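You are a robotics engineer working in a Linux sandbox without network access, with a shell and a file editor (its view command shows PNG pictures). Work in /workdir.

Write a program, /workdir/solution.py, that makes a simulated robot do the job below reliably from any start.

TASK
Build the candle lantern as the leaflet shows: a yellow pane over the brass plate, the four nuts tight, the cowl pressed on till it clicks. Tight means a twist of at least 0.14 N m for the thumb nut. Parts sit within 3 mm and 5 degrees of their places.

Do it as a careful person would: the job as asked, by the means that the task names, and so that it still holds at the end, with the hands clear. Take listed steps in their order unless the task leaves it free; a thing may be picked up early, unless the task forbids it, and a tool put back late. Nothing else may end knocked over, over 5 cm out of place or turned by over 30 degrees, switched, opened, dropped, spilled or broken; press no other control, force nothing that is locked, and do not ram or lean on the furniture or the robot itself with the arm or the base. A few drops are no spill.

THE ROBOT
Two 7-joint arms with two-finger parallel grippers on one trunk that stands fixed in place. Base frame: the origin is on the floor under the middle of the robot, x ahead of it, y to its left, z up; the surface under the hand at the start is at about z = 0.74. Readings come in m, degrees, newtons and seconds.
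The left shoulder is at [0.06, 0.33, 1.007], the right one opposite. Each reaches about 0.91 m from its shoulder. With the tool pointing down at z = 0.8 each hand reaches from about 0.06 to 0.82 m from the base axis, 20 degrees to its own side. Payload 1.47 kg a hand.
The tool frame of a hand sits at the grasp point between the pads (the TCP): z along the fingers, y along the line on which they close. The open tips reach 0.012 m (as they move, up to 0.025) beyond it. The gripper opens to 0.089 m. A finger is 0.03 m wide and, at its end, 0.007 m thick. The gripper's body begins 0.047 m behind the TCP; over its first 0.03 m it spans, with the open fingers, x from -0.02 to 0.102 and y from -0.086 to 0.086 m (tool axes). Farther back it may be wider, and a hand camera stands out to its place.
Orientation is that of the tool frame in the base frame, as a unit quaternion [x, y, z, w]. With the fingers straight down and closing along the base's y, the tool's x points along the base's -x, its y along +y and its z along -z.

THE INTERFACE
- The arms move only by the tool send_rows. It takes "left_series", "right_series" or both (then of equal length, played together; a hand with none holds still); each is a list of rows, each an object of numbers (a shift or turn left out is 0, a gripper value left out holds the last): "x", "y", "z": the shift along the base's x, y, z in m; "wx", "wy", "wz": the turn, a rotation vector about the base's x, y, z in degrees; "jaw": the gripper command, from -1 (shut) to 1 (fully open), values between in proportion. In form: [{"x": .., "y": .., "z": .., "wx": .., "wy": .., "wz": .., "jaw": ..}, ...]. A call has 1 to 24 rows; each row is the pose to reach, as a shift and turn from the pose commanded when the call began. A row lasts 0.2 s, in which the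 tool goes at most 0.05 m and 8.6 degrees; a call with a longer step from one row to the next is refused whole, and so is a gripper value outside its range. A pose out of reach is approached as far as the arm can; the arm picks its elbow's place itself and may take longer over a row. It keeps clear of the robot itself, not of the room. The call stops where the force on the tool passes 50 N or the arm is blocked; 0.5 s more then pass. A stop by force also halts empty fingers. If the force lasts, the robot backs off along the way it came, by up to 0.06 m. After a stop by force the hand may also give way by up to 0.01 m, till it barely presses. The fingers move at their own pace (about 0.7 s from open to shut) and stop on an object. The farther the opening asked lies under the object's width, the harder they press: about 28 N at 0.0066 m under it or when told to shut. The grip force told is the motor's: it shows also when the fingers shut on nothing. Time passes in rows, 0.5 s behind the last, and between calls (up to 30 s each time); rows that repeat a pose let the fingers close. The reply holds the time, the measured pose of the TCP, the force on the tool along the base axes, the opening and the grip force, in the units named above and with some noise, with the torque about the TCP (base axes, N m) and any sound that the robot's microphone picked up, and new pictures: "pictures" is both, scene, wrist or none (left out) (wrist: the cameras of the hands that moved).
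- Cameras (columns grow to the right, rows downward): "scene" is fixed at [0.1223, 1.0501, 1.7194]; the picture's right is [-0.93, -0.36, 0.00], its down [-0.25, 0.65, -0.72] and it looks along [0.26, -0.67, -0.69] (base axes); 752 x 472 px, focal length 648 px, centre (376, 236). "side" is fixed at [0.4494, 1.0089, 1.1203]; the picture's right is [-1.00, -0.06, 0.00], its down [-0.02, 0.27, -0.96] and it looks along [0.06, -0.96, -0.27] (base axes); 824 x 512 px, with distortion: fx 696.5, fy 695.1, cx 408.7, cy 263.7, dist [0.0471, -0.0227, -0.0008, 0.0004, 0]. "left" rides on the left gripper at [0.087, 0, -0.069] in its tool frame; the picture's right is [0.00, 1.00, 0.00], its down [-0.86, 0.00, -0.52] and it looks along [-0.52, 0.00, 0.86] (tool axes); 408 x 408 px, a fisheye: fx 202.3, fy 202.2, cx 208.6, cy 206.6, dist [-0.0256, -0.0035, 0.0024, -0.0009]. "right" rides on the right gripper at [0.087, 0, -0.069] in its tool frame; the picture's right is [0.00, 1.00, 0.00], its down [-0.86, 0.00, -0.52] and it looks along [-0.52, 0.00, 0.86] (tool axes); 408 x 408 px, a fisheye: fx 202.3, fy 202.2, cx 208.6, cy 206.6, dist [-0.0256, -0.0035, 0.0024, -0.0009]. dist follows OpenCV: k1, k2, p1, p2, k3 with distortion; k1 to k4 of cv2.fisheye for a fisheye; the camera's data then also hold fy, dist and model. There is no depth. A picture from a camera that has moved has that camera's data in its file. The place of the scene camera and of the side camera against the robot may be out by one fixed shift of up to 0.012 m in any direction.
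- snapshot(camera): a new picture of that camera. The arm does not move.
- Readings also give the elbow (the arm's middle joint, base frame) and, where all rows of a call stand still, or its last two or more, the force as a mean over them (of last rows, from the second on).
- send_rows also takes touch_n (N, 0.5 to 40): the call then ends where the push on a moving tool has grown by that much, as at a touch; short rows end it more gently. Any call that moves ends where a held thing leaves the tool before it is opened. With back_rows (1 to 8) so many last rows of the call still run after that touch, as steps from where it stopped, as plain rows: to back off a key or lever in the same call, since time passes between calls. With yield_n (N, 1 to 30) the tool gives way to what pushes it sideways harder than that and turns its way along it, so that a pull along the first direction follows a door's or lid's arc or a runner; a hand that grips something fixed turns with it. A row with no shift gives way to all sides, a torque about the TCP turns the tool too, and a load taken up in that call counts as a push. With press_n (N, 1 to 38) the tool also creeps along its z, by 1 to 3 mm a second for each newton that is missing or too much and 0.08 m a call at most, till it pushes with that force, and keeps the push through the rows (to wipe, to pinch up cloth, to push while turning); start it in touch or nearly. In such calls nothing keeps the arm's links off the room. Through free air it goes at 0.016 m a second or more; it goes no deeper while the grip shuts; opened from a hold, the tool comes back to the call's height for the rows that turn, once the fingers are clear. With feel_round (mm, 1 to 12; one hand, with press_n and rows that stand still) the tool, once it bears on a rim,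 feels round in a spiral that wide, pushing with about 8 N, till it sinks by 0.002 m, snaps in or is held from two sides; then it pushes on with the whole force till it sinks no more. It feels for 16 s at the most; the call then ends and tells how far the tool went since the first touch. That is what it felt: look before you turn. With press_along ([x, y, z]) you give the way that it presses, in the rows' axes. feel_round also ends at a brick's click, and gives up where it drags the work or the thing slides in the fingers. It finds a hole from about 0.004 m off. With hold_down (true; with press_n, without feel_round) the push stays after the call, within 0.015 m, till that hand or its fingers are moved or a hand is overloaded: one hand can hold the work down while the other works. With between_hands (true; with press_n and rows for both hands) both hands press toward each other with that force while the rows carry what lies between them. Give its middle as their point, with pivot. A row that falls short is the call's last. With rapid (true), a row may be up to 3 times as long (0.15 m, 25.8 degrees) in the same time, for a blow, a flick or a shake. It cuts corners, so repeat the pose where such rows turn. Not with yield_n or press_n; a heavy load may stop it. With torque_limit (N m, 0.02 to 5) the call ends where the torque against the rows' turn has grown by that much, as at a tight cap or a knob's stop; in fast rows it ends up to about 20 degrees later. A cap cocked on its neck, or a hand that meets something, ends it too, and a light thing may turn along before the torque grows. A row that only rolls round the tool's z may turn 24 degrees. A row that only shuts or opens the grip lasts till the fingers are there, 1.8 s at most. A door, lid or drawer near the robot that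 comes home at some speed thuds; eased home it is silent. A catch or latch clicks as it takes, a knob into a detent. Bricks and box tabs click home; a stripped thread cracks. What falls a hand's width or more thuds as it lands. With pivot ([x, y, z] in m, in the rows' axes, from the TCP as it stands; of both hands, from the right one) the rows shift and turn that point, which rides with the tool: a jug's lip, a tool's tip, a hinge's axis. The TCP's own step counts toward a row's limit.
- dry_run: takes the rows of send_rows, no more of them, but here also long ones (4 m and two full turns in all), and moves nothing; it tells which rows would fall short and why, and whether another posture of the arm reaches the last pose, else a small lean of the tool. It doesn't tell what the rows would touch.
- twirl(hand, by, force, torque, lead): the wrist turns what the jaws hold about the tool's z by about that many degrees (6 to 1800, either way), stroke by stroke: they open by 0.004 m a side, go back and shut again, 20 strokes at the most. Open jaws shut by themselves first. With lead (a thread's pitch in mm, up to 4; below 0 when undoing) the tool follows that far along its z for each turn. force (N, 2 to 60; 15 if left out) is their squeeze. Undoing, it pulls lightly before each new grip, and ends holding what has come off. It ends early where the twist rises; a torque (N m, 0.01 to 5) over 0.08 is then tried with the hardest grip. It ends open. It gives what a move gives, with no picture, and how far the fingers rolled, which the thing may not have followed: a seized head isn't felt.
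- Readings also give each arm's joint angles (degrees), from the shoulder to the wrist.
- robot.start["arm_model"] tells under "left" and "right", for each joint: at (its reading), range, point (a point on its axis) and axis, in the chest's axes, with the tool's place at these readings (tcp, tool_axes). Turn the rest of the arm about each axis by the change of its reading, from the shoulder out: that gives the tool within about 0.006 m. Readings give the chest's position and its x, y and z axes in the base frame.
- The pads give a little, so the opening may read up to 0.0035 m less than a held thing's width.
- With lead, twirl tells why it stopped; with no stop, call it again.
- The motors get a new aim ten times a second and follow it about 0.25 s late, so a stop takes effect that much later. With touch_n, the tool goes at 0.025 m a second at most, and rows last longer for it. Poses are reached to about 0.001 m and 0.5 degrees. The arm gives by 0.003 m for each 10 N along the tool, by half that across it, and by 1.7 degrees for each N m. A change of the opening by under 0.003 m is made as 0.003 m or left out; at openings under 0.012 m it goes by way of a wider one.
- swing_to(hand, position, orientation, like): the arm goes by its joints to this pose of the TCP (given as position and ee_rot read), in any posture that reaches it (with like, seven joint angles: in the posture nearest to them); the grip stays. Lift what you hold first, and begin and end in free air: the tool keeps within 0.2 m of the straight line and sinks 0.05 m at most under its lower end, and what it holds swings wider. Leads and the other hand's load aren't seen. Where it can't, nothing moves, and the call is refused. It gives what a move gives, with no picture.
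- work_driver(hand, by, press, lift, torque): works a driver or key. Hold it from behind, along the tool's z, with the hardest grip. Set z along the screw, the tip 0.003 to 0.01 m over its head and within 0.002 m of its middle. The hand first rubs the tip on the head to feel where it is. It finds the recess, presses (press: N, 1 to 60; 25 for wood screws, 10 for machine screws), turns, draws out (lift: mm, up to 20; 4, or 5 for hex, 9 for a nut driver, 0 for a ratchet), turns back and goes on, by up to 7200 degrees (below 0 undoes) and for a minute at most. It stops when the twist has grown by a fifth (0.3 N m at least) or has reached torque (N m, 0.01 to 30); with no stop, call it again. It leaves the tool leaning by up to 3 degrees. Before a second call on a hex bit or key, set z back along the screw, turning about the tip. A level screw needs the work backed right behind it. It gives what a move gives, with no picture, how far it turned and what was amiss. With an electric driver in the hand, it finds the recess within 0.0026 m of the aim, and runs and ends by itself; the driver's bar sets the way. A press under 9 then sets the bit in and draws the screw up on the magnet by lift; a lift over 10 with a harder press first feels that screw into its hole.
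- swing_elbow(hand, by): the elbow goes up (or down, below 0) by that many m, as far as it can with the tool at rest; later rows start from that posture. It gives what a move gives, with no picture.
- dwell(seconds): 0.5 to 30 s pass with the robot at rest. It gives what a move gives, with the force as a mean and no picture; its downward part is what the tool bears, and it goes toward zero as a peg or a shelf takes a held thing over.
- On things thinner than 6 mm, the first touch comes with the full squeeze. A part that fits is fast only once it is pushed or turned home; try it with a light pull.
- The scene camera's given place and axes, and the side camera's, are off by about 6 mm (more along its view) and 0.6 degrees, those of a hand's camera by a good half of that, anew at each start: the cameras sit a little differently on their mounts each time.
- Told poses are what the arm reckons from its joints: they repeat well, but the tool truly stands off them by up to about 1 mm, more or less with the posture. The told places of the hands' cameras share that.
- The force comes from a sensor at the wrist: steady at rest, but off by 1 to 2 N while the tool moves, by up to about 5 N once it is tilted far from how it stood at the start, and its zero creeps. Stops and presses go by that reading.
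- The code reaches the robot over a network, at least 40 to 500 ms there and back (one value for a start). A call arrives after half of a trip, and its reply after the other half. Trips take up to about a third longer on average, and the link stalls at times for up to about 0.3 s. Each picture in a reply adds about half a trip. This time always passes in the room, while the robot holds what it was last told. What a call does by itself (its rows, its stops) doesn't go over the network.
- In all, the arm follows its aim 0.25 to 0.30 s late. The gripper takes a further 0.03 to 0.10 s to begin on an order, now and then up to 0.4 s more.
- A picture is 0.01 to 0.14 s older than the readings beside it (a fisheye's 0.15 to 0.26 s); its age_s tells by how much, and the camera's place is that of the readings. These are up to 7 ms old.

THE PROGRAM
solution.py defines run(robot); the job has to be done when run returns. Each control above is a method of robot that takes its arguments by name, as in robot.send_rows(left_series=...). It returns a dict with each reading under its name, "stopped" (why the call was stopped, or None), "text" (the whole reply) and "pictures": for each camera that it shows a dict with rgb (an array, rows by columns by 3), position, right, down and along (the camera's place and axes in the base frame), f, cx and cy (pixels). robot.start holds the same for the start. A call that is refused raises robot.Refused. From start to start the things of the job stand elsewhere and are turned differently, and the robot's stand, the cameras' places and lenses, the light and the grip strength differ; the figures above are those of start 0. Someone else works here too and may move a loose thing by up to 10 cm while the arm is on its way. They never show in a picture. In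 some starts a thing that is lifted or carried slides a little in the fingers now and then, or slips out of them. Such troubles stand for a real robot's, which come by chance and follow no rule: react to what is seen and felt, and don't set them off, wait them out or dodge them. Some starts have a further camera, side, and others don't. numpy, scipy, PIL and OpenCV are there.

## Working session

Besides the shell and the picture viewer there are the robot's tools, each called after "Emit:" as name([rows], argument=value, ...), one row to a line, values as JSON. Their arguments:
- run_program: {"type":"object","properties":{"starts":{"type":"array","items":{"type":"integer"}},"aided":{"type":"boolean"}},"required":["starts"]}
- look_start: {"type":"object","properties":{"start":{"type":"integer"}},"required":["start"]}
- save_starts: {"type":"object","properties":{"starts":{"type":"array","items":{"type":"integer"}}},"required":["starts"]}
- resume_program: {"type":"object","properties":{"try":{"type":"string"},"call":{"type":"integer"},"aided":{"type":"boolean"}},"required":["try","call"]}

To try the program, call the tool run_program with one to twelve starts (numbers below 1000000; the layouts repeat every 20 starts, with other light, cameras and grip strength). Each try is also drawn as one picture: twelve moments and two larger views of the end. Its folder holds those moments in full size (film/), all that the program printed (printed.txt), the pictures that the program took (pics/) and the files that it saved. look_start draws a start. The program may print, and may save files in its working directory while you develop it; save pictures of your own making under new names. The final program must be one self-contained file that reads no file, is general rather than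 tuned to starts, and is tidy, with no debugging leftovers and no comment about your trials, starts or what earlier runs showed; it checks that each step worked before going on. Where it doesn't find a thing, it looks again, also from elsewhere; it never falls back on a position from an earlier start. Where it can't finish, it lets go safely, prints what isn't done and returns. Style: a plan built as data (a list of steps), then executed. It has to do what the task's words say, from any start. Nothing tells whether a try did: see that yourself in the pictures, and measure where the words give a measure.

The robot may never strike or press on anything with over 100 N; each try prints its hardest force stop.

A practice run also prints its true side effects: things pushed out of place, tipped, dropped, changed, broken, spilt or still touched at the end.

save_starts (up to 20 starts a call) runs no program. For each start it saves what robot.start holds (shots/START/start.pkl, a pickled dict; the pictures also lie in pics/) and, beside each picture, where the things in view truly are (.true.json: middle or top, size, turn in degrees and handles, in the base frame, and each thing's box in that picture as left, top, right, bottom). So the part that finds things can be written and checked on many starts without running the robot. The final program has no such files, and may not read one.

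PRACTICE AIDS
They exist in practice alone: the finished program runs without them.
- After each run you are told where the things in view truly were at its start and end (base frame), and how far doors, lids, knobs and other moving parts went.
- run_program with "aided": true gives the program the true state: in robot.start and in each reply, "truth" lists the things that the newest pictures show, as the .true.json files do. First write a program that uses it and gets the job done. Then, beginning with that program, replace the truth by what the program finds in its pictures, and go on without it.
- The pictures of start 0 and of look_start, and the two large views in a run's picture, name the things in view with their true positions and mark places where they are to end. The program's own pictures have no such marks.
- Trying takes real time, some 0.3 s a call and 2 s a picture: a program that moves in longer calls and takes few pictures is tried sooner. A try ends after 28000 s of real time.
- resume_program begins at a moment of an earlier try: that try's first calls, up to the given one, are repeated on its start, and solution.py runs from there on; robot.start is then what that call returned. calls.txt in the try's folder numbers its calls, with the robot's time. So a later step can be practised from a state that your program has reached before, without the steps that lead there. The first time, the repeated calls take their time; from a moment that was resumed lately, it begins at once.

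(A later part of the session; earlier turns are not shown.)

```bash
cd /workdir; sed -n 1540,1880p solution.py
```

```text
@dataclass
class Seat:
    """Where a part belongs, in the base's frame."""
    kind: Kind
    place: np.ndarray
    entry: float            # the height of its foot where it first meets the lantern
    host: Kind = BASE       # the sort of part that takes it
    proud: float = 0.0      # how far above its place it comes to rest if it is only set on
    push: float = 0.0       # the force that clicks it home from there

    def places(self):
        return [self.place @ pose(yaw=yaw) for yaw in np.arange(0, 360, self.kind.period or 30)]


@dataclass
class Way:
    """How a part gets from where it is to a place."""
    cost: float
    hand: Hand = None
    grip: Grip = None
    index: int = 0


class Builder(Bench):
    def __init__(self, robot):
        super().__init__(robot)
        self.barred = []    # a hand and a pose, for each grip that has failed
        self.dragged = []   # where a part lay and which way it was pulled, for each pull

    # Choosing

    def reach_cost(self, hand, part, grip, *without):
        tool = part.value @ grip.place
        if lean_of(tool) > MOST_LEAN or any(other is hand and np.allclose(tool[:3, :3], barred[:3, :3], atol=0.15)
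                                            and math.dist(tool[:3, 3], barred[:3, 3]) < 8 * MM for other, barred in self.barred):
            return math.inf
        return grip.doubt + self.cost(hand, tool, grip.width + grip.room, max(0.025, grip.place[2, 3]), part, *without)

    def ways(self, part, places, leans=(0,)):
        """The best way to take the part to one of places."""
        best = Way(math.inf)
        for hand in self.hands:
            placing = {}
            for grip in (grip for lean in leans for grip in part.kind.grips(lean)):
                cost = self.reach_cost(hand, part, grip)
                for index, tool in enumerate(place @ grip.place for place in places if cost < best.cost):
                    key = (np.round(tool, 4) + 0.0).tobytes()
                    if key not in placing:
                        placing[key] = self.cost(hand, tool, grip.width + 10 * MM, grip.place[2, 3], part)
                    if cost + placing[key] < best.cost:
                        best = Way(cost + placing[key], hand, grip, index)
        return best

    def any_way(self, part, grips, *without):
        """The best of these ways to take hold of a part, however it lies; its frame is flipped to suit."""
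        best, values = Way(math.inf), [part.value @ flip for flip in part.kind.flips]
        for grip, index, hand in itertools.product([*part.kind.grips(), *grips], range(len(values)), self.hands):
            part.value = values[index]
            if grip.doubt + lean_of(part.value @ grip.place) / 10 < best.cost:
                best = min(best, Way(self.reach_cost(hand, part, grip, *without), hand, grip, index), key=lambda way: way.cost)
        part.value = values[best.index]
        return best

    def free_spots(self, part, radius, near):
        """Places on the table for the part, those with the most room and nearest to near first."""
        spots = [spot for spot in np.mgrid[0.28:0.69:0.015, -0.3:0.46:0.015].reshape(2, -1).T
                 if cv2.pointPolygonTest(self.field, tuple(spot), True) > radius]
        things = np.vstack([apply(other.value, other.cloud[other.cloud[:, 2] < 0.1][::3])[:, :2] for other in self.standing(part)])
        room = np.array([np.linalg.norm(things - spot, axis=1).min() for spot in spots]) - radius
        rating = np.minimum(room, 0.06) - 0.05 * np.linalg.norm(spots - near[:2], axis=1)
        return [pose(*spots[i], TABLE_HEIGHT) for i in np.argsort(-rating) if room[i] > 0.012]

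    def occupant(self, seat):
        return next((part for part in self.lantern() if part.kind is seat.kind and apart(part.seat, seat.place) < 5 * MM), None)

    # Picking up and putting down

    def sight(self, views, part, spread):
        """Fit the part to pictures taken on the way to it."""
        if part.seat is not None:
            if not self.sight_lantern(views):
                raise Lost("the lantern is not where it was", spot=part.middle)
            return
        before = part.middle
        part.rest(spread, spread / MM, 0.5 * MM)
        self.refine(views, [part], reaches=(7.0, 4.0, 2.5, 1.5, 1.0))
        share = cover(views[-1:], part, self.scene(part))
        if not (part.support > 0.4 and share > 0.1 and part.support + share > 0.9):
            raise Lost(f"the {part.kind.name} is not where it was", part, before)

    def look_beside(self, hand, tool, distance, jaw=None):
        """A picture from over this pose of the tool, but to one side, so that the fingers do not hide what is there."""
        tools = [at_height(unleaned(tool), self.travel_height()) @ pose(0, side * distance) for side in (1, -1)]
        tool = min(tools, key=lambda tool: (not hand.reaches(tool), self.clearance(tool, OPEN) < 0.01, abs(hand.stretch(tool) - 0.4)))
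        self.travel(hand, hand.within_reach(tool), jaw)
        return hand.look()

    def reach_for(self, hand, part, grip):
        """Bring the open fingers round the part, looking twice on the way."""
        flat = part.kind in PANES and grip.width < 5 * MM       # the camera will see it edge on
        depth = tip_reach(grip.width) - apply(inverse(grip.place), part.shape.corners())[:, 2].min()

        def short_of_it(distance):
            return drawn_back(part.value @ grip.place, distance)

        views = [self.look_beside(hand, short_of_it(0.0), 0.1 if flat else 0.04, jaw_for(grip.width + grip.room))]
        self.sight(views, part, 4 * MM)
        self.travel(hand, short_of_it(depth + 0.02))
        hand.lower([(short_of_it(depth + 0.02)[2, 3], 0.01)], TOUCH)
        views.append(hand.look())
        self.sight(views, part, MM if flat else 2 * MM)
        if part.kind is POST and not part.astray:
            before = part.value
            self.find_grooves(part.views + views, part)
            if not np.allclose(part.value, before):
                raise Trouble("the post's grooves face another way")
        hand.move(short_of_it(depth + 0.012), 0.01)
        if hand.advance(short_of_it(0.0), 0.01) > 2.5 * MM:
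            hand.move(short_of_it(depth + 0.012), 0.01)
            raise Lost(f"the fingers met something on the way to the {part.kind.name}", part)

    def grasp(self, hand, part, grip):
        hand.shut()
        if abs(hand.gap + 0.5 * MM - grip.width) > min(3 * MM, 0.5 * grip.width):
            hand.open(grip.width + grip.room)
            raise Lost(f"the {part.kind.name} is not between the fingers", part, hand.tool[:3, 3])

    def take(self, hand, part, grip, place):
        """Shut the fingers on the part, which is at place; the pads centre it and square it up."""
        self.grasp(hand, part, grip)
        off = offset_from(hand.tool, place @ grip.place) * [1, 0, 1, 0, 1, 0]
        part.grasp = part.value = nudged(np.eye(4), off) @ inverse(grip.place)
        part.held, hand.held, hand.span = True, part, grip.width

    def pick(self, way, part):
        hand, tool, astray = way.hand, part.value @ way.grip.place, part.astray
        try:
            self.reach_for(hand, part, way.grip)
            self.take(hand, part, way.grip, part.value)
        except Trouble as trouble:
            if astray or isinstance(trouble, OutOfReach):
                self.barred.append((hand, tool))
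            raise
        hand.move(drawn_back(hand.aim, 0.02), 0.007)
        self.rise(hand)

    def release(self, hand):
        part = hand.held
        part.value, part.held, hand.held = hand.tool @ part.value, False, None
        hand.open(hand.span + 10 * MM)

    def put_down(self, hand, goal):
        """Set the held part on the table, where it stands if the tool is at goal and it has not slid."""
        part = hand.held
        self.travel(hand, goal)
        hand.lower([(goal[2, 3] + 0.025, 0.01), (goal[2, 3] - 8 * MM, 1.5 * MM)], TOUCH)
        if not hand.stopped or hand.tool[2, 3] - goal[2, 3] > 0.04:
            raise Trouble(f"the {part.kind.name} does not come down on the table")
        self.release(hand)
        part.value = goal @ part.grasp
        if hand.span < 4 * MM:      # a pane on its edge is steadied till the fingers are off it
            hand.open(hand.span + 3 * MM)
            hand.move(drawn_back(hand.aim, 0.05), 0.007)
        self.rise(hand)
        self.seek(part.middle)

    def set_aside(self, hand):
        """Stand the held part on a free spot; if the grip does not allow that, lay it there."""
        part = hand.held
        place = np.eye(4) if can_stand(inverse(part.grasp), hand.span) else laid(part.kind, FLIP @ part.grasp, [])
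        tool, points = place @ inverse(part.grasp), apply(place, part.cloud)
        lowest = min(points[:, 2].min(), apply(tool, gripper_shape(hand.span + 0.02).corners())[:, 2].min() - 0.2 * MM)
        tool, points = shifted(tool, *-points.mean(0)[:2], -lowest), points - points.mean(0)
        for spot in self.free_spots(part, 0.85 * np.hypot(*points[:, :2].T).max(), hand.tool[:3, 3]):
            goals = [spot @ pose(yaw=yaw) @ tool for yaw in range(0, 360, 30)]
            costs = [self.cost(hand, goal, hand.span + 0.02, tool[2, 3]) for goal in goals]
            if min(costs) < 4 + lean_of(tool) / 10:
                return self.put_down(hand, goals[np.argmin(costs)])
        raise Trouble(f"there is no room for the {part.kind.name}")

    def relay(self, part, suits, turns):
        """Set the part down elsewhere on the table, at a spot that suits what is to follow."""
        for spot in self.free_spots(part, 0.85 * np.hypot(*part.cloud[:, :2].T).max(), part.middle):
            places = [spot @ pose(yaw=yaw_of(part.value) + yaw) for yaw in turns]
            if suits(places[0]):
                way = self.ways(part, places)
                if way.cost > 4:
                    way = self.ways(part, places, (0, 12, -12, 24, -24))
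                if way.hand:
                    self.pick(way, part)
                    return self.put_down(way.hand, places[way.index] @ inverse(part.grasp))
        if not self.retrieve(part):
            raise Trouble(f"the {part.kind.name} cannot be brought within reach")

    # Putting a fallen part back on its feet

    def hand_over(self, giver):
        """Give a part that is held by its side or its foot to the other hand, which takes it from its top."""
        part, kind, taker = giver.held, giver.held.kind, self.other(giver)
        lean = 90 if tilt_of(part.value) < 45 else 45

        def leaned(hand, yaw):
            return turn([-hand.side * lean, 0, 0]) @ downward(0, 0, 0, hand.side * yaw)

        tool, part.value = next((leaned(giver, yaw), part.value @ flip) for yaw in (90, 180, -90) for flip in kind.flips
                                if (leaned(giver, yaw) @ part.value @ flip)[:3, 2] @ leaned(taker, 0)[:3, 2] < -0.9
                                and inverse(part.value @ flip)[2, 3] < kind.centre[2] + 3 * MM)
        self.travel(giver, shifted(tool, *(MEETING - apply(tool @ part.value, UP * kind.waist))))
        place, camera = giver.tool @ part.value, leaned(taker, 90 if lean == 90 else -90)[:3, 0] + [0.05, 0, 0]
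        grip = max(kind.grips(above=kind.waist + 1.2 * MM), key=lambda grip: (place @ grip.place)[:3, 0] @ camera)
        goal, empty = place @ grip.place, taker
        self.cross(taker, drawn_back(goal, 0.12), jaw_for(grip.width + 8 * MM))
        try:
            taker.move(drawn_back(goal, kind.height - kind.waist + 0.01), 0.02)
            taker.advance(drawn_back(goal, 6 * MM), 5 * MM)
            taker.advance(goal, MM)
            if taker.stopped:
                taker.send([drawn_back(taker.aim, MM)] * 2)
            self.take(taker, part, grip, place)
            giver.held, empty = None, giver
            giver.open(giver.span + 10 * MM)
        finally:
            empty.move(drawn_back(empty.aim, 0.12), 0.02)
            self.park(empty)
        return taker

    def pulls(self, part):
        """Shifts along the table by which the part gains room and at most brushes past things, the best first."""
        own, middle = apply(part.value, part.cloud), part.middle
        things = np.vstack([apply(other.value, other.cloud) for other in self.standing(part)])
        things = things[np.linalg.norm(things - middle, axis=1) < 0.28]
        higher, low = things[:, 2] > own[:, 2:] + 2 * MM, things[:, 2] < TABLE_HEIGHT + 0.04

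        def room(spot):
            free = (np.linalg.norm(things[:, :2] - spot[:2], axis=1) + 0.04 * low).min(initial=0.11)
            return min(free, 0.2 + cv2.pointPolygonTest(self.field, tuple(spot[:2]), True), *(spot[:2] - self.table[0]))

        gains = []
        for along, across in (pose(yaw=heading)[:3, :2].T for heading in ROUND):
            if any(math.dist(spot, middle) < 8 * MM and way @ along > 0.8 for spot, way in self.dragged):
                continue
            ahead, aside = (things @ axis - (own @ axis)[:, None] for axis in (along, across))
            met = np.where(higher & (ahead > 0) & (np.abs(aside) < 2 * MM), ahead, np.inf).min(0)
            squarely = 1 - np.abs(aside.max(0) + aside.min(0)) / np.ptp(own @ across)
            for length in np.arange(0.02, 0.17, 0.02):
                gain = room(middle + length * along) - room(middle) - 0.1 * length - 0.08 * squarely[met < length].max(initial=0)
                if gain > -0.03:
                    there = Part(part.kind, shifted(part.value, *(length * along)))
                    gains.append((gain + 0.3 / max(6.0, self.any_way(there, part.kind.odd_grips, part).cost), length * along))
        return [shift for gain, shift in sorted(gains, key=lambda pair: -pair[0]) if gain > 0]

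    def drag(self, part):
        """Pull a part into the open with the shut fingertips pressing on it; returns whether there was a way to."""
        points, normals = part.shape.surface
        tops = apply(part.value, 0.7 * points + 0.3 * (part.kind.centre + normals * ((points - part.kind.centre) * normals).sum(1)[:, None]))
        tops = tops[normals @ part.value[2, :3] > 0.6][:16]
        tools = [downward(*top, yaw) @ turn([0, lean, 0]) @ pose(0.015 * np.sign(lean), 0, -tip_reach(0.0))
                 for top in tops for yaw in range(0, 360, 30) for lean in (0, 20, -20, 35, -35)]
        ways = [(self.cost(hand, tool, 0.0, 0.025, part) + 100 * math.dist(apply(tool, UP * tip_reach(0.0)), part.middle), hand, tool)
                for tool in tools for hand in self.hands]
        ways = sorted((way for way in ways if way[0] < math.inf), key=lambda way: way[0])[:60]
        shifts = self.pulls(part)[:16]
        for shift, (_, hand, tool) in itertools.product(shifts + [0.4 * shift for shift in shifts], ways):
            path = [shifted(tool, *(share * shift)) for share in np.linspace(-0.15, 1, 24).clip(0)]
            if hand.reaches(path[-1]) and all(self.clearance(stage, 0.0, part) > 2 * MM for stage in path[:2:-2]):
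                self.dragged.append((part.middle, unit(shift)))
                self.travel(hand, drawn_back(tool, 0.03), jaw=-1.0)
                hand.lower([(drawn_back(tool, 0.03)[2, 3], 0.01)], TOUCH)
                push = max(0.0, hand.force[2]) + 5.0
                if not hand.stopped and hand.advance(drawn_back(tool, -3 * MM), 2 * MM) < 0.012:
                    hand.send([stage @ inverse(tool) @ hand.aim for stage in path], press_n=push, press_along=[0, 0, -1])
                self.rise(hand)
                self.parts.remove(part)
                self.seek(part.middle + shift)
                return True
        return False

    def retrieve(self, part):
        """Get the part into the open, and onto its feet if the grip allows; returns whether there was a way to."""
        way = self.any_way(part, [*part.kind.odd_grips, *part.kind.pinches])
        if not way.hand:
            return self.drag(part)
        self.pick(way, part)
        self.set_aside(self.hand_over(way.hand) if way.grip in part.kind.odd_grips else way.hand)
        return True

    def tidy(self):
        """Stand the parts that have fallen over, or onto something, on the table again; the highest first."""
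        for _ in range(8):
            fallen = sorted((part for part in self.loose(*KIT) if part.astray), key=lambda part: -part.middle[2])
            if not any(self.retrieve(part) for part in fallen):
                return

    # Fitting a part to the lantern

    def sight_held(self, view, part):
        """Find the part between the fingers, where it may have slid down."""
        others, down = self.scene(), -view.tool[2, :3]
        slides = np.arange(-12, (part.kind.height - part.kind.tips) / MM, 1.5) * MM
        places = [shifted(part.grasp, *(slide * down)) for slide in slides]
        pixels = pixels_over(view, np.vstack([apply(view.tool @ place, part.shape.corners()) for place in places]), (24, 140))
        edges, tones = [], []
        for part.value in places:
            edges.append(likeness(view, part, others))
            tones.append(tones_on(view, part, others, pixels))
        scores = np.array(edges) + 20 * np.array([(tone - 0.5).sum() for tone in tones]) / (len(tones[np.abs(slides).argmin()]) + 20)
        beside = np.pad(scores, 2, "edge")      # the ends of a part make a sharp peak, its sides do not
        best = int(np.argmax(scores - 0.8 * np.maximum(beside[:-4], beside[4:]) - 0.5 * (np.abs(slides) > 2 * MM) - 20 * np.abs(slides)))
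        slid = abs(slides[best]) > 2 * MM
        part.value = places[best] if slid else part.grasp
        part.expect((0.6 * MM, 0.4 * MM, 2 * MM if slid else 0.6 * MM), (0.12, 0.6 if slid else 0.25, 0.35), inverse(part.value))
        fit([(view, [part])], (), others, (2.5, 1.5, 1.0))
        view.load = [(part.shape, part.place(view))]

    def entrance(self, seat, place):
        """Where the place is, going by the tops of the one or two parts that take the new one."""
        hosts = sorted((part for part in self.lantern() if part.kind is seat.host), key=lambda part: apart(part.seat, place))[:2]
        back = inverse(self.base.value)
        tops = [apply(back @ host.value, (0, 0, host.kind.height)) for host in hosts]
        feet = [host.seat[:3, 3] for host in hosts]
        if len(hosts) == 1:
            twist = yaw_of(back @ hosts[0].value @ inverse(hosts[0].seat))
        else:
            twist = math.degrees(np.cross(unit(feet[1] - feet[0]), unit(tops[1] - tops[0]))[2])
        return self.base.value @ pose(*np.mean(tops, 0)[:2], 0, twist) @ pose(*-np.mean(feet, 0)[:2]) @ place

    def aim(self, hand, seat, place):
        """Bring the held part close over its place; returns the tool's pose with it seated."""
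        part, views = hand.held, []
        hover = seat.entry + 6 * MM - place[2, 3]
        for _ in range(5):
            views = views[-1:] + [hand.look()]
            self.sight_held(views[-1], part)
            if not self.sight_lantern(views):
                self.seek_lantern()
                self.travel(hand, self.base.value @ place @ inverse(part.value))
                views = []
                continue
            goal = self.entrance(seat, place) @ inverse(views[-1].slack.value @ shifted(part.value, x=part.kind.parallax))
            shift = goal[:3, 3] - hand.tool[:3, 3]
```

```bash
cd /workdir; sed -n 1880,2170p solution.py
```

```text
            shift = goal[:3, 3] - hand.tool[:3, 3]
            if -shift[2] < hover + 0.02 and np.linalg.norm(shift[:2]) < 3 * MM:
                return goal
            hand.move(at_height(goal, max(hand.aim[2, 3], goal[2, 3] + hover)))
            hand.lower([(goal[2, 3] + hover, 0.01)], TOUCH)
        raise Trouble(f"the {part.kind.name} cannot be lined up")

    def insert(self, hand, seat, place):
        """Lower the held part into its place. Where it meets an edge, it is set down beside that, or feels its way."""
        part = hand.held
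        self.travel(hand, self.base.value @ place @ inverse(part.value))
        corners, rim = part.shape.corners(), seat.entry - place[2, 3] - seat.proud
        edge = -math.inf        # the greatest height at which the hand has been stopped

        def sunk():
            """Whether the part is in, allowing for a slide in the fingers that the camera has not shown."""
            short = hand.tool[2, 3] - seated - seat.proud
            return short < np.clip(0.45 * rim, 1.6 * MM, 0.03) or edge - hand.tool[2, 3] > max(rim - 1.5 * MM, 2 * MM)

        for hops, feels in tactics(part.kind):
            goal = self.aim(hand, seat, place)
            foot = apply(part.value, corners[corners[:, 2] < corners[:, 2].min() + 0.1 * MM])
            seated, slid = goal[2, 3], max(0.0, (part.value - part.grasp)[2, 3])
            entry = seated + seat.entry - place[2, 3]
            legs = [(entry + 1.5 * MM, 2 * MM), (entry - 4.5 * MM, 0.7 * MM), (seated + 5 * MM, 0.01), (seated - slid - 4 * MM, 1.5 * MM)]
            for x, y, yaw in hops:
                hand.settle(at_height(goal @ pose(x * MM, y * MM, 0, yaw), max(entry, edge) + 5 * MM), foot)
                hand.lower(legs, 3.0)
                edge = max(edge, hand.tool[2, 3])
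                if feels and not sunk():
                    hand.feel(3 * MM)
                    hand.lower(legs[2:], 3.0)
                if sunk() and (part.kind is not POST or self.find_pocket(hand, seated)):
                    return
                hand.move(at_height(hand.aim, max(entry, edge) + 5 * MM), 0.007)
        raise Trouble(f"the {part.kind.name} does not go in")

    def find_pocket(self, hand, seated):
        """Work a post that is down its rod into the square pocket; seated is the hand's height to be expected then."""
        if -1.2 * MM < hand.tool[2, 3] - seated < 0.8 * MM or hand.feel(1.5 * MM) > 2 * MM:
            return True
        above, plate = shifted(hand.aim, z=5 * MM), None
        for twist in (12.0, 0.0, 2.0, -2.0):        # turned askew, it tells the height of the plate
            hand.move(at_height(hand.aim, above[2, 3]), 0.007)
            hand.move(above @ pose(yaw=twist))
            hand.lower([(above[2, 3] - 12 * MM, MM)], 3.0)
            if plate is None:
                plate = hand.tool[2, 3]
            elif plate - hand.tool[2, 3] > 2 * MM or hand.feel(1.5 * MM) > 2 * MM:
                return True
        return False

    def press(self, hand, force):
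        """Push down with this force and ease off again; returns whether there was a click."""
        hand.heard = ""
        hand.lower([(hand.tool[2, 3] - force * 0.9 * MM, 1.5 * MM)], force)
        for _ in range(6):
            hand.send([shifted(hand.aim, z=max(0.0, hand.force[2]) * 0.4 * MM)] * 2)
            if hand.force[2] < 4.0:
                break
        return "snap" in hand.heard

    def confirm(self, hand, part):
        """Look whether the part sits in its place; if that is not plain at once, from all sides."""
        views = [self.look_beside(hand, hand.aim, 0.04)]
        if not self.sight_lantern(views):
            self.seek_lantern()
        share = cover(views, part, self.scene(part))
        if part.support > 0.55 and part.support + share > 0.8:
            return
        views = self.look_around(part.middle)
        self.sight_lantern(views)
        part.expect(3 * MM, 4)
        self.refine(views, [part])
        off = offset_from(self.base.value @ part.seat, part.value)
        if part.support < 0.4 or np.linalg.norm(off[:3]) > 2.8 * MM or np.degrees(np.linalg.norm(off[3:])) > 4:
            raise Lost(f"the {part.kind.name} is not in its place", part)

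    def choose(self, seat):
        """A part for the seat and a way to it; the part is first set down nearer if no hand reaches both."""
        def suits(place):
            way = self.ways(Part(seat.kind, place), places)
            return way.cost < 6 and way.hand.reaches(at_height(place @ way.grip.place, self.travel_height(way.grip.place[2, 3])), EASY_REACH)

        for _ in range(3):
            parts, places = self.loose(seat.kind), [self.base.value @ place for place in seat.places()]
            if not parts:
                raise Lost(f"no {seat.kind.name} is to be found")
            way, part = min(((self.ways(part, places), part) for part in parts), key=lambda pair: pair[0].cost)
            if way.hand:
                return way, part
            part = min(parts, key=lambda part: apart(part.value, self.base.value))
            self.relay(part, suits, range(0, 360, 45))
        raise Trouble(f"no hand can bring the {seat.kind.name} to its place")

    def install(self, seat):
        """See that the seat has its part, and return that."""
        if self.occupant(seat):
            return self.occupant(seat)
        way, part = self.choose(seat)
        place = seat.places()[way.index]
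        self.pick(way, part)
        self.insert(way.hand, seat, place)
        if seat.push:
            part.fast = self.press(way.hand, seat.push)
        self.release(way.hand)
        part.seat = shifted(place, z=0.0 if part.fast else seat.proud)
        part.value = self.base.value @ part.seat
        self.confirm(way.hand, part)
        return part

    def go_to(self, part):
        """The way to grip a part on the lantern."""
        way = self.ways(part, [part.value])
        if not way.hand:
            raise Trouble(f"no hand reaches the {part.kind.name}")
        return way

    def tighten(self, seat):
        """Turn the nut down, stroke by stroke, until the twist says that it is tight."""
        nut = self.install(seat)
        way = self.go_to(nut)
        hand, idle = way.hand, []
        self.reach_for(hand, nut, way.grip)
        centre = shifted(hand.aim, z=-nut.seat[2, 3])

        def regrip():
            """Go back by eighths of a turn, which brings the pads onto flats again."""
            hand.open(NUT.width + 10 * MM)
            hand.twist(-45 * ((STROKE - hand.wrist) // 45), 23)
            idle.append(hand.torque[2])
            hand.move(downward(*centre[:2, 3], centre[2, 3] + max(nut.seat[2, 3], seat.place[2, 3] + 2 * MM), yaw_of(hand.tool)))
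            idle.append(hand.torque[2])
            self.grasp(hand, nut, way.grip)

        for _ in range(16):
            regrip()
            start = hand.wrist
            if not nut.fast:
                hand.twist(start + STROKE, 12.6, press_n=HOLD, torque_limit=0.1)
            nut.seat = at_height(nut.seat, max(seat.place[2, 3], nut.seat[2, 3] - PITCH * (start - hand.wrist) / 360))
            if hand.stopped or nut.fast:
                regrip()
                nut.fast = self.draw_up(hand, np.mean(idle[-6:]))
                if nut.fast:
                    break
        hand.open(NUT.width + 10 * MM)
        if not nut.fast:
            raise Trouble("the nut does not get tight")
        nut.seat = at_height(nut.seat, seat.place[2, 3])
        self.confirm(hand, nut)

    def draw_up(self, hand, idle):
        """Turn on in small steps until a little after the twist, read at rest, is that of a tight nut."""
        twists = []
        for _ in range(30):
            hand.send([hand.aim @ pose(yaw=angle) for angle in (1, 2, 3, 3)], press_n=HOLD)
            twists.append(hand.torque[2] - idle)
            if len(twists) > 4 and np.mean(twists[-5:-2]) > TWIST:
                return True
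        return False

    def click(self, seat):
        """If the cowl has not clicked in the fingers, push it home with the fingertips on its dome."""
        cowl = self.install(seat)
        if cowl.fast:
            return
        way = self.go_to(cowl)
        hand = way.hand
        self.travel(hand, cowl.value @ way.grip.place, jaw=-1.0)
        self.sight([hand.look()], cowl, 2 * MM)
        goal = at_height(cowl.value @ way.grip.place, cowl.top + tip_reach(0.0))
        self.travel(hand, goal)
        hand.lower([(goal[2, 3] + 8 * MM, 0.01), (goal[2, 3] - 0.012, MM)], TOUCH)
        cowl.fast = self.press(hand, 35)
        if not cowl.fast:
            raise Trouble("the cowl does not click")
        cowl.seat = seat.place
        self.confirm(hand, cowl)

    def bring_base(self):
        """See that the hand that serves the racks reaches all over the base."""
        rack = np.mean([part.middle for part in self.loose(POST, *PANES)], 0)
        hand = min(self.hands, key=lambda hand: math.dist(hand.shoulder, rack))

        def suits(place, limit=EASY_REACH):
            return all(hand.stretch(downward(*apply(place, (x, y, 0))[:2], self.travel_height(0.08), 0)) < limit for x, y in CORNERS)

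        for _ in range(3):
            if BASE in self.missing():
                raise Lost("the base is not to be found")
            base = next(part for part in self.parts if part.kind is BASE)
            if suits(base.value, FULL_REACH - 5 * MM) and not base.astray:
                self.base, base.seat = base, np.eye(4)
                return self.find_plate(base.views)
            self.relay(base, suits, (0,))
        raise Trouble("the base does not stay within reach")

    # Getting over a trouble

    def free(self, hand):
        self.rise(hand)
        if hand.held:
            self.set_aside(hand)

    def recover(self, trouble):
        """Free the hands, and find out afresh what has changed."""
        lost = isinstance(trouble, Lost)
        if lost and trouble.part in self.parts and not any(hand.held is trouble.part for hand in self.hands):
            self.parts.remove(trouble.part)
        for hand in self.hands:
            self.free(hand)
        if lost:
            self.seek(trouble.spot)

    def withdraw(self):
        """Put down whatever is still held, and take the hands clear."""
        for hand in self.hands:
                self.free(hand)
                self.park(hand)

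    def carry_out(self, step):
        """Do the step, and after a trouble put things in order and try again."""
        trouble = None
        for _ in range(8):
            try:
                if trouble:
                    self.recover(trouble)
                self.tidy()
                return step.action(self, *step.arguments)
            except Exception as new:
                print(f"Trouble in step '{step.name}': {new}.")
                trouble = new
        raise trouble


# ---------------------------------------------------------------------------
# The plan
# ---------------------------------------------------------------------------

RECESS, POCKET = 13 * MM, 13 * MM
POST_TOP = POCKET + POST_LENGTH
FRAME_TOP = POST_TOP + FRAME_THICKNESS
HOOD_FOOT = FRAME_TOP - 6.5 * MM
COWL_FOOT = HOOD_FOOT + 41 * MM


@dataclass
class Step:
    name: str
    action: object
    arguments: tuple = ()


def make_plan():
    """The leaflet's steps, in the frame of a base whose brass plate is on its -y side."""
    def fit_in(name, *seat):
        return Step(name, Builder.install, (Seat(*seat),))

    plan = [Step("the parts found", Builder.find_kit),
            Step("the base within reach, its brass plate found", Builder.bring_base),
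            fit_in("the dish into the recess", DISH, pose(z=RECESS), PLATE_TOP),
            fit_in("the candle into the dish", CANDLE, pose(z=RECESS + 3 * MM), RECESS + 16 * MM, DISH)]
    for i, (x, y) in enumerate(CORNERS):
        plan.append(fit_in(f"post {i + 1} over its rod", POST, pose(x, y, POCKET, 180 + 90 * i), ROD_TOP))
    for i, (kind, yaw) in enumerate([(YELLOW_PANE, 0), (YELLOW_PANE, 180), (TEAL_PANE, 90), (TEAL_PANE, 270)]):
        plan.append(fit_in(f"{kind.name} {i % 2 + 1} into its grooves", kind, pose(yaw=yaw) @ pose(0, -ROD, PLATE_TOP), POST_TOP, POST))
    plan.append(fit_in("the frame over the rods", FRAME, pose(z=POST_TOP), ROD_TOP))
    for i, (x, y) in enumerate(CORNERS[::2] + CORNERS[1::2]):
        plan.append(fit_in(f"nut {i + 1} onto its rod", NUT, pose(x, y, FRAME_TOP), ROD_TOP, BASE, 5 * MM))
        plan.append(Step(f"nut {i + 1} tight", Builder.tighten, plan[-1].arguments))
    plan.append(fit_in("the hood into the frame", HOOD, pose(z=HOOD_FOOT), FRAME_TOP, FRAME))
    plan.append(fit_in("the cowl onto the chimney", COWL, pose(z=COWL_FOOT), HOOD_FOOT + 50 * MM, HOOD, 1.5 * MM, 25.0))
    plan.append(Step("the cowl clicked home", Builder.click, plan[-1].arguments))
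    return plan


def run(robot):
    builder, plan = Builder(robot), make_plan()
    try:
        while plan:
            builder.carry_out(plan[0])
            plan.pop(0)
    except Exception as trouble:
        print(f"Stopped, as {trouble}. Not done: " + "; ".join(step.name for step in plan))
    finally:
        builder.withdraw()
```

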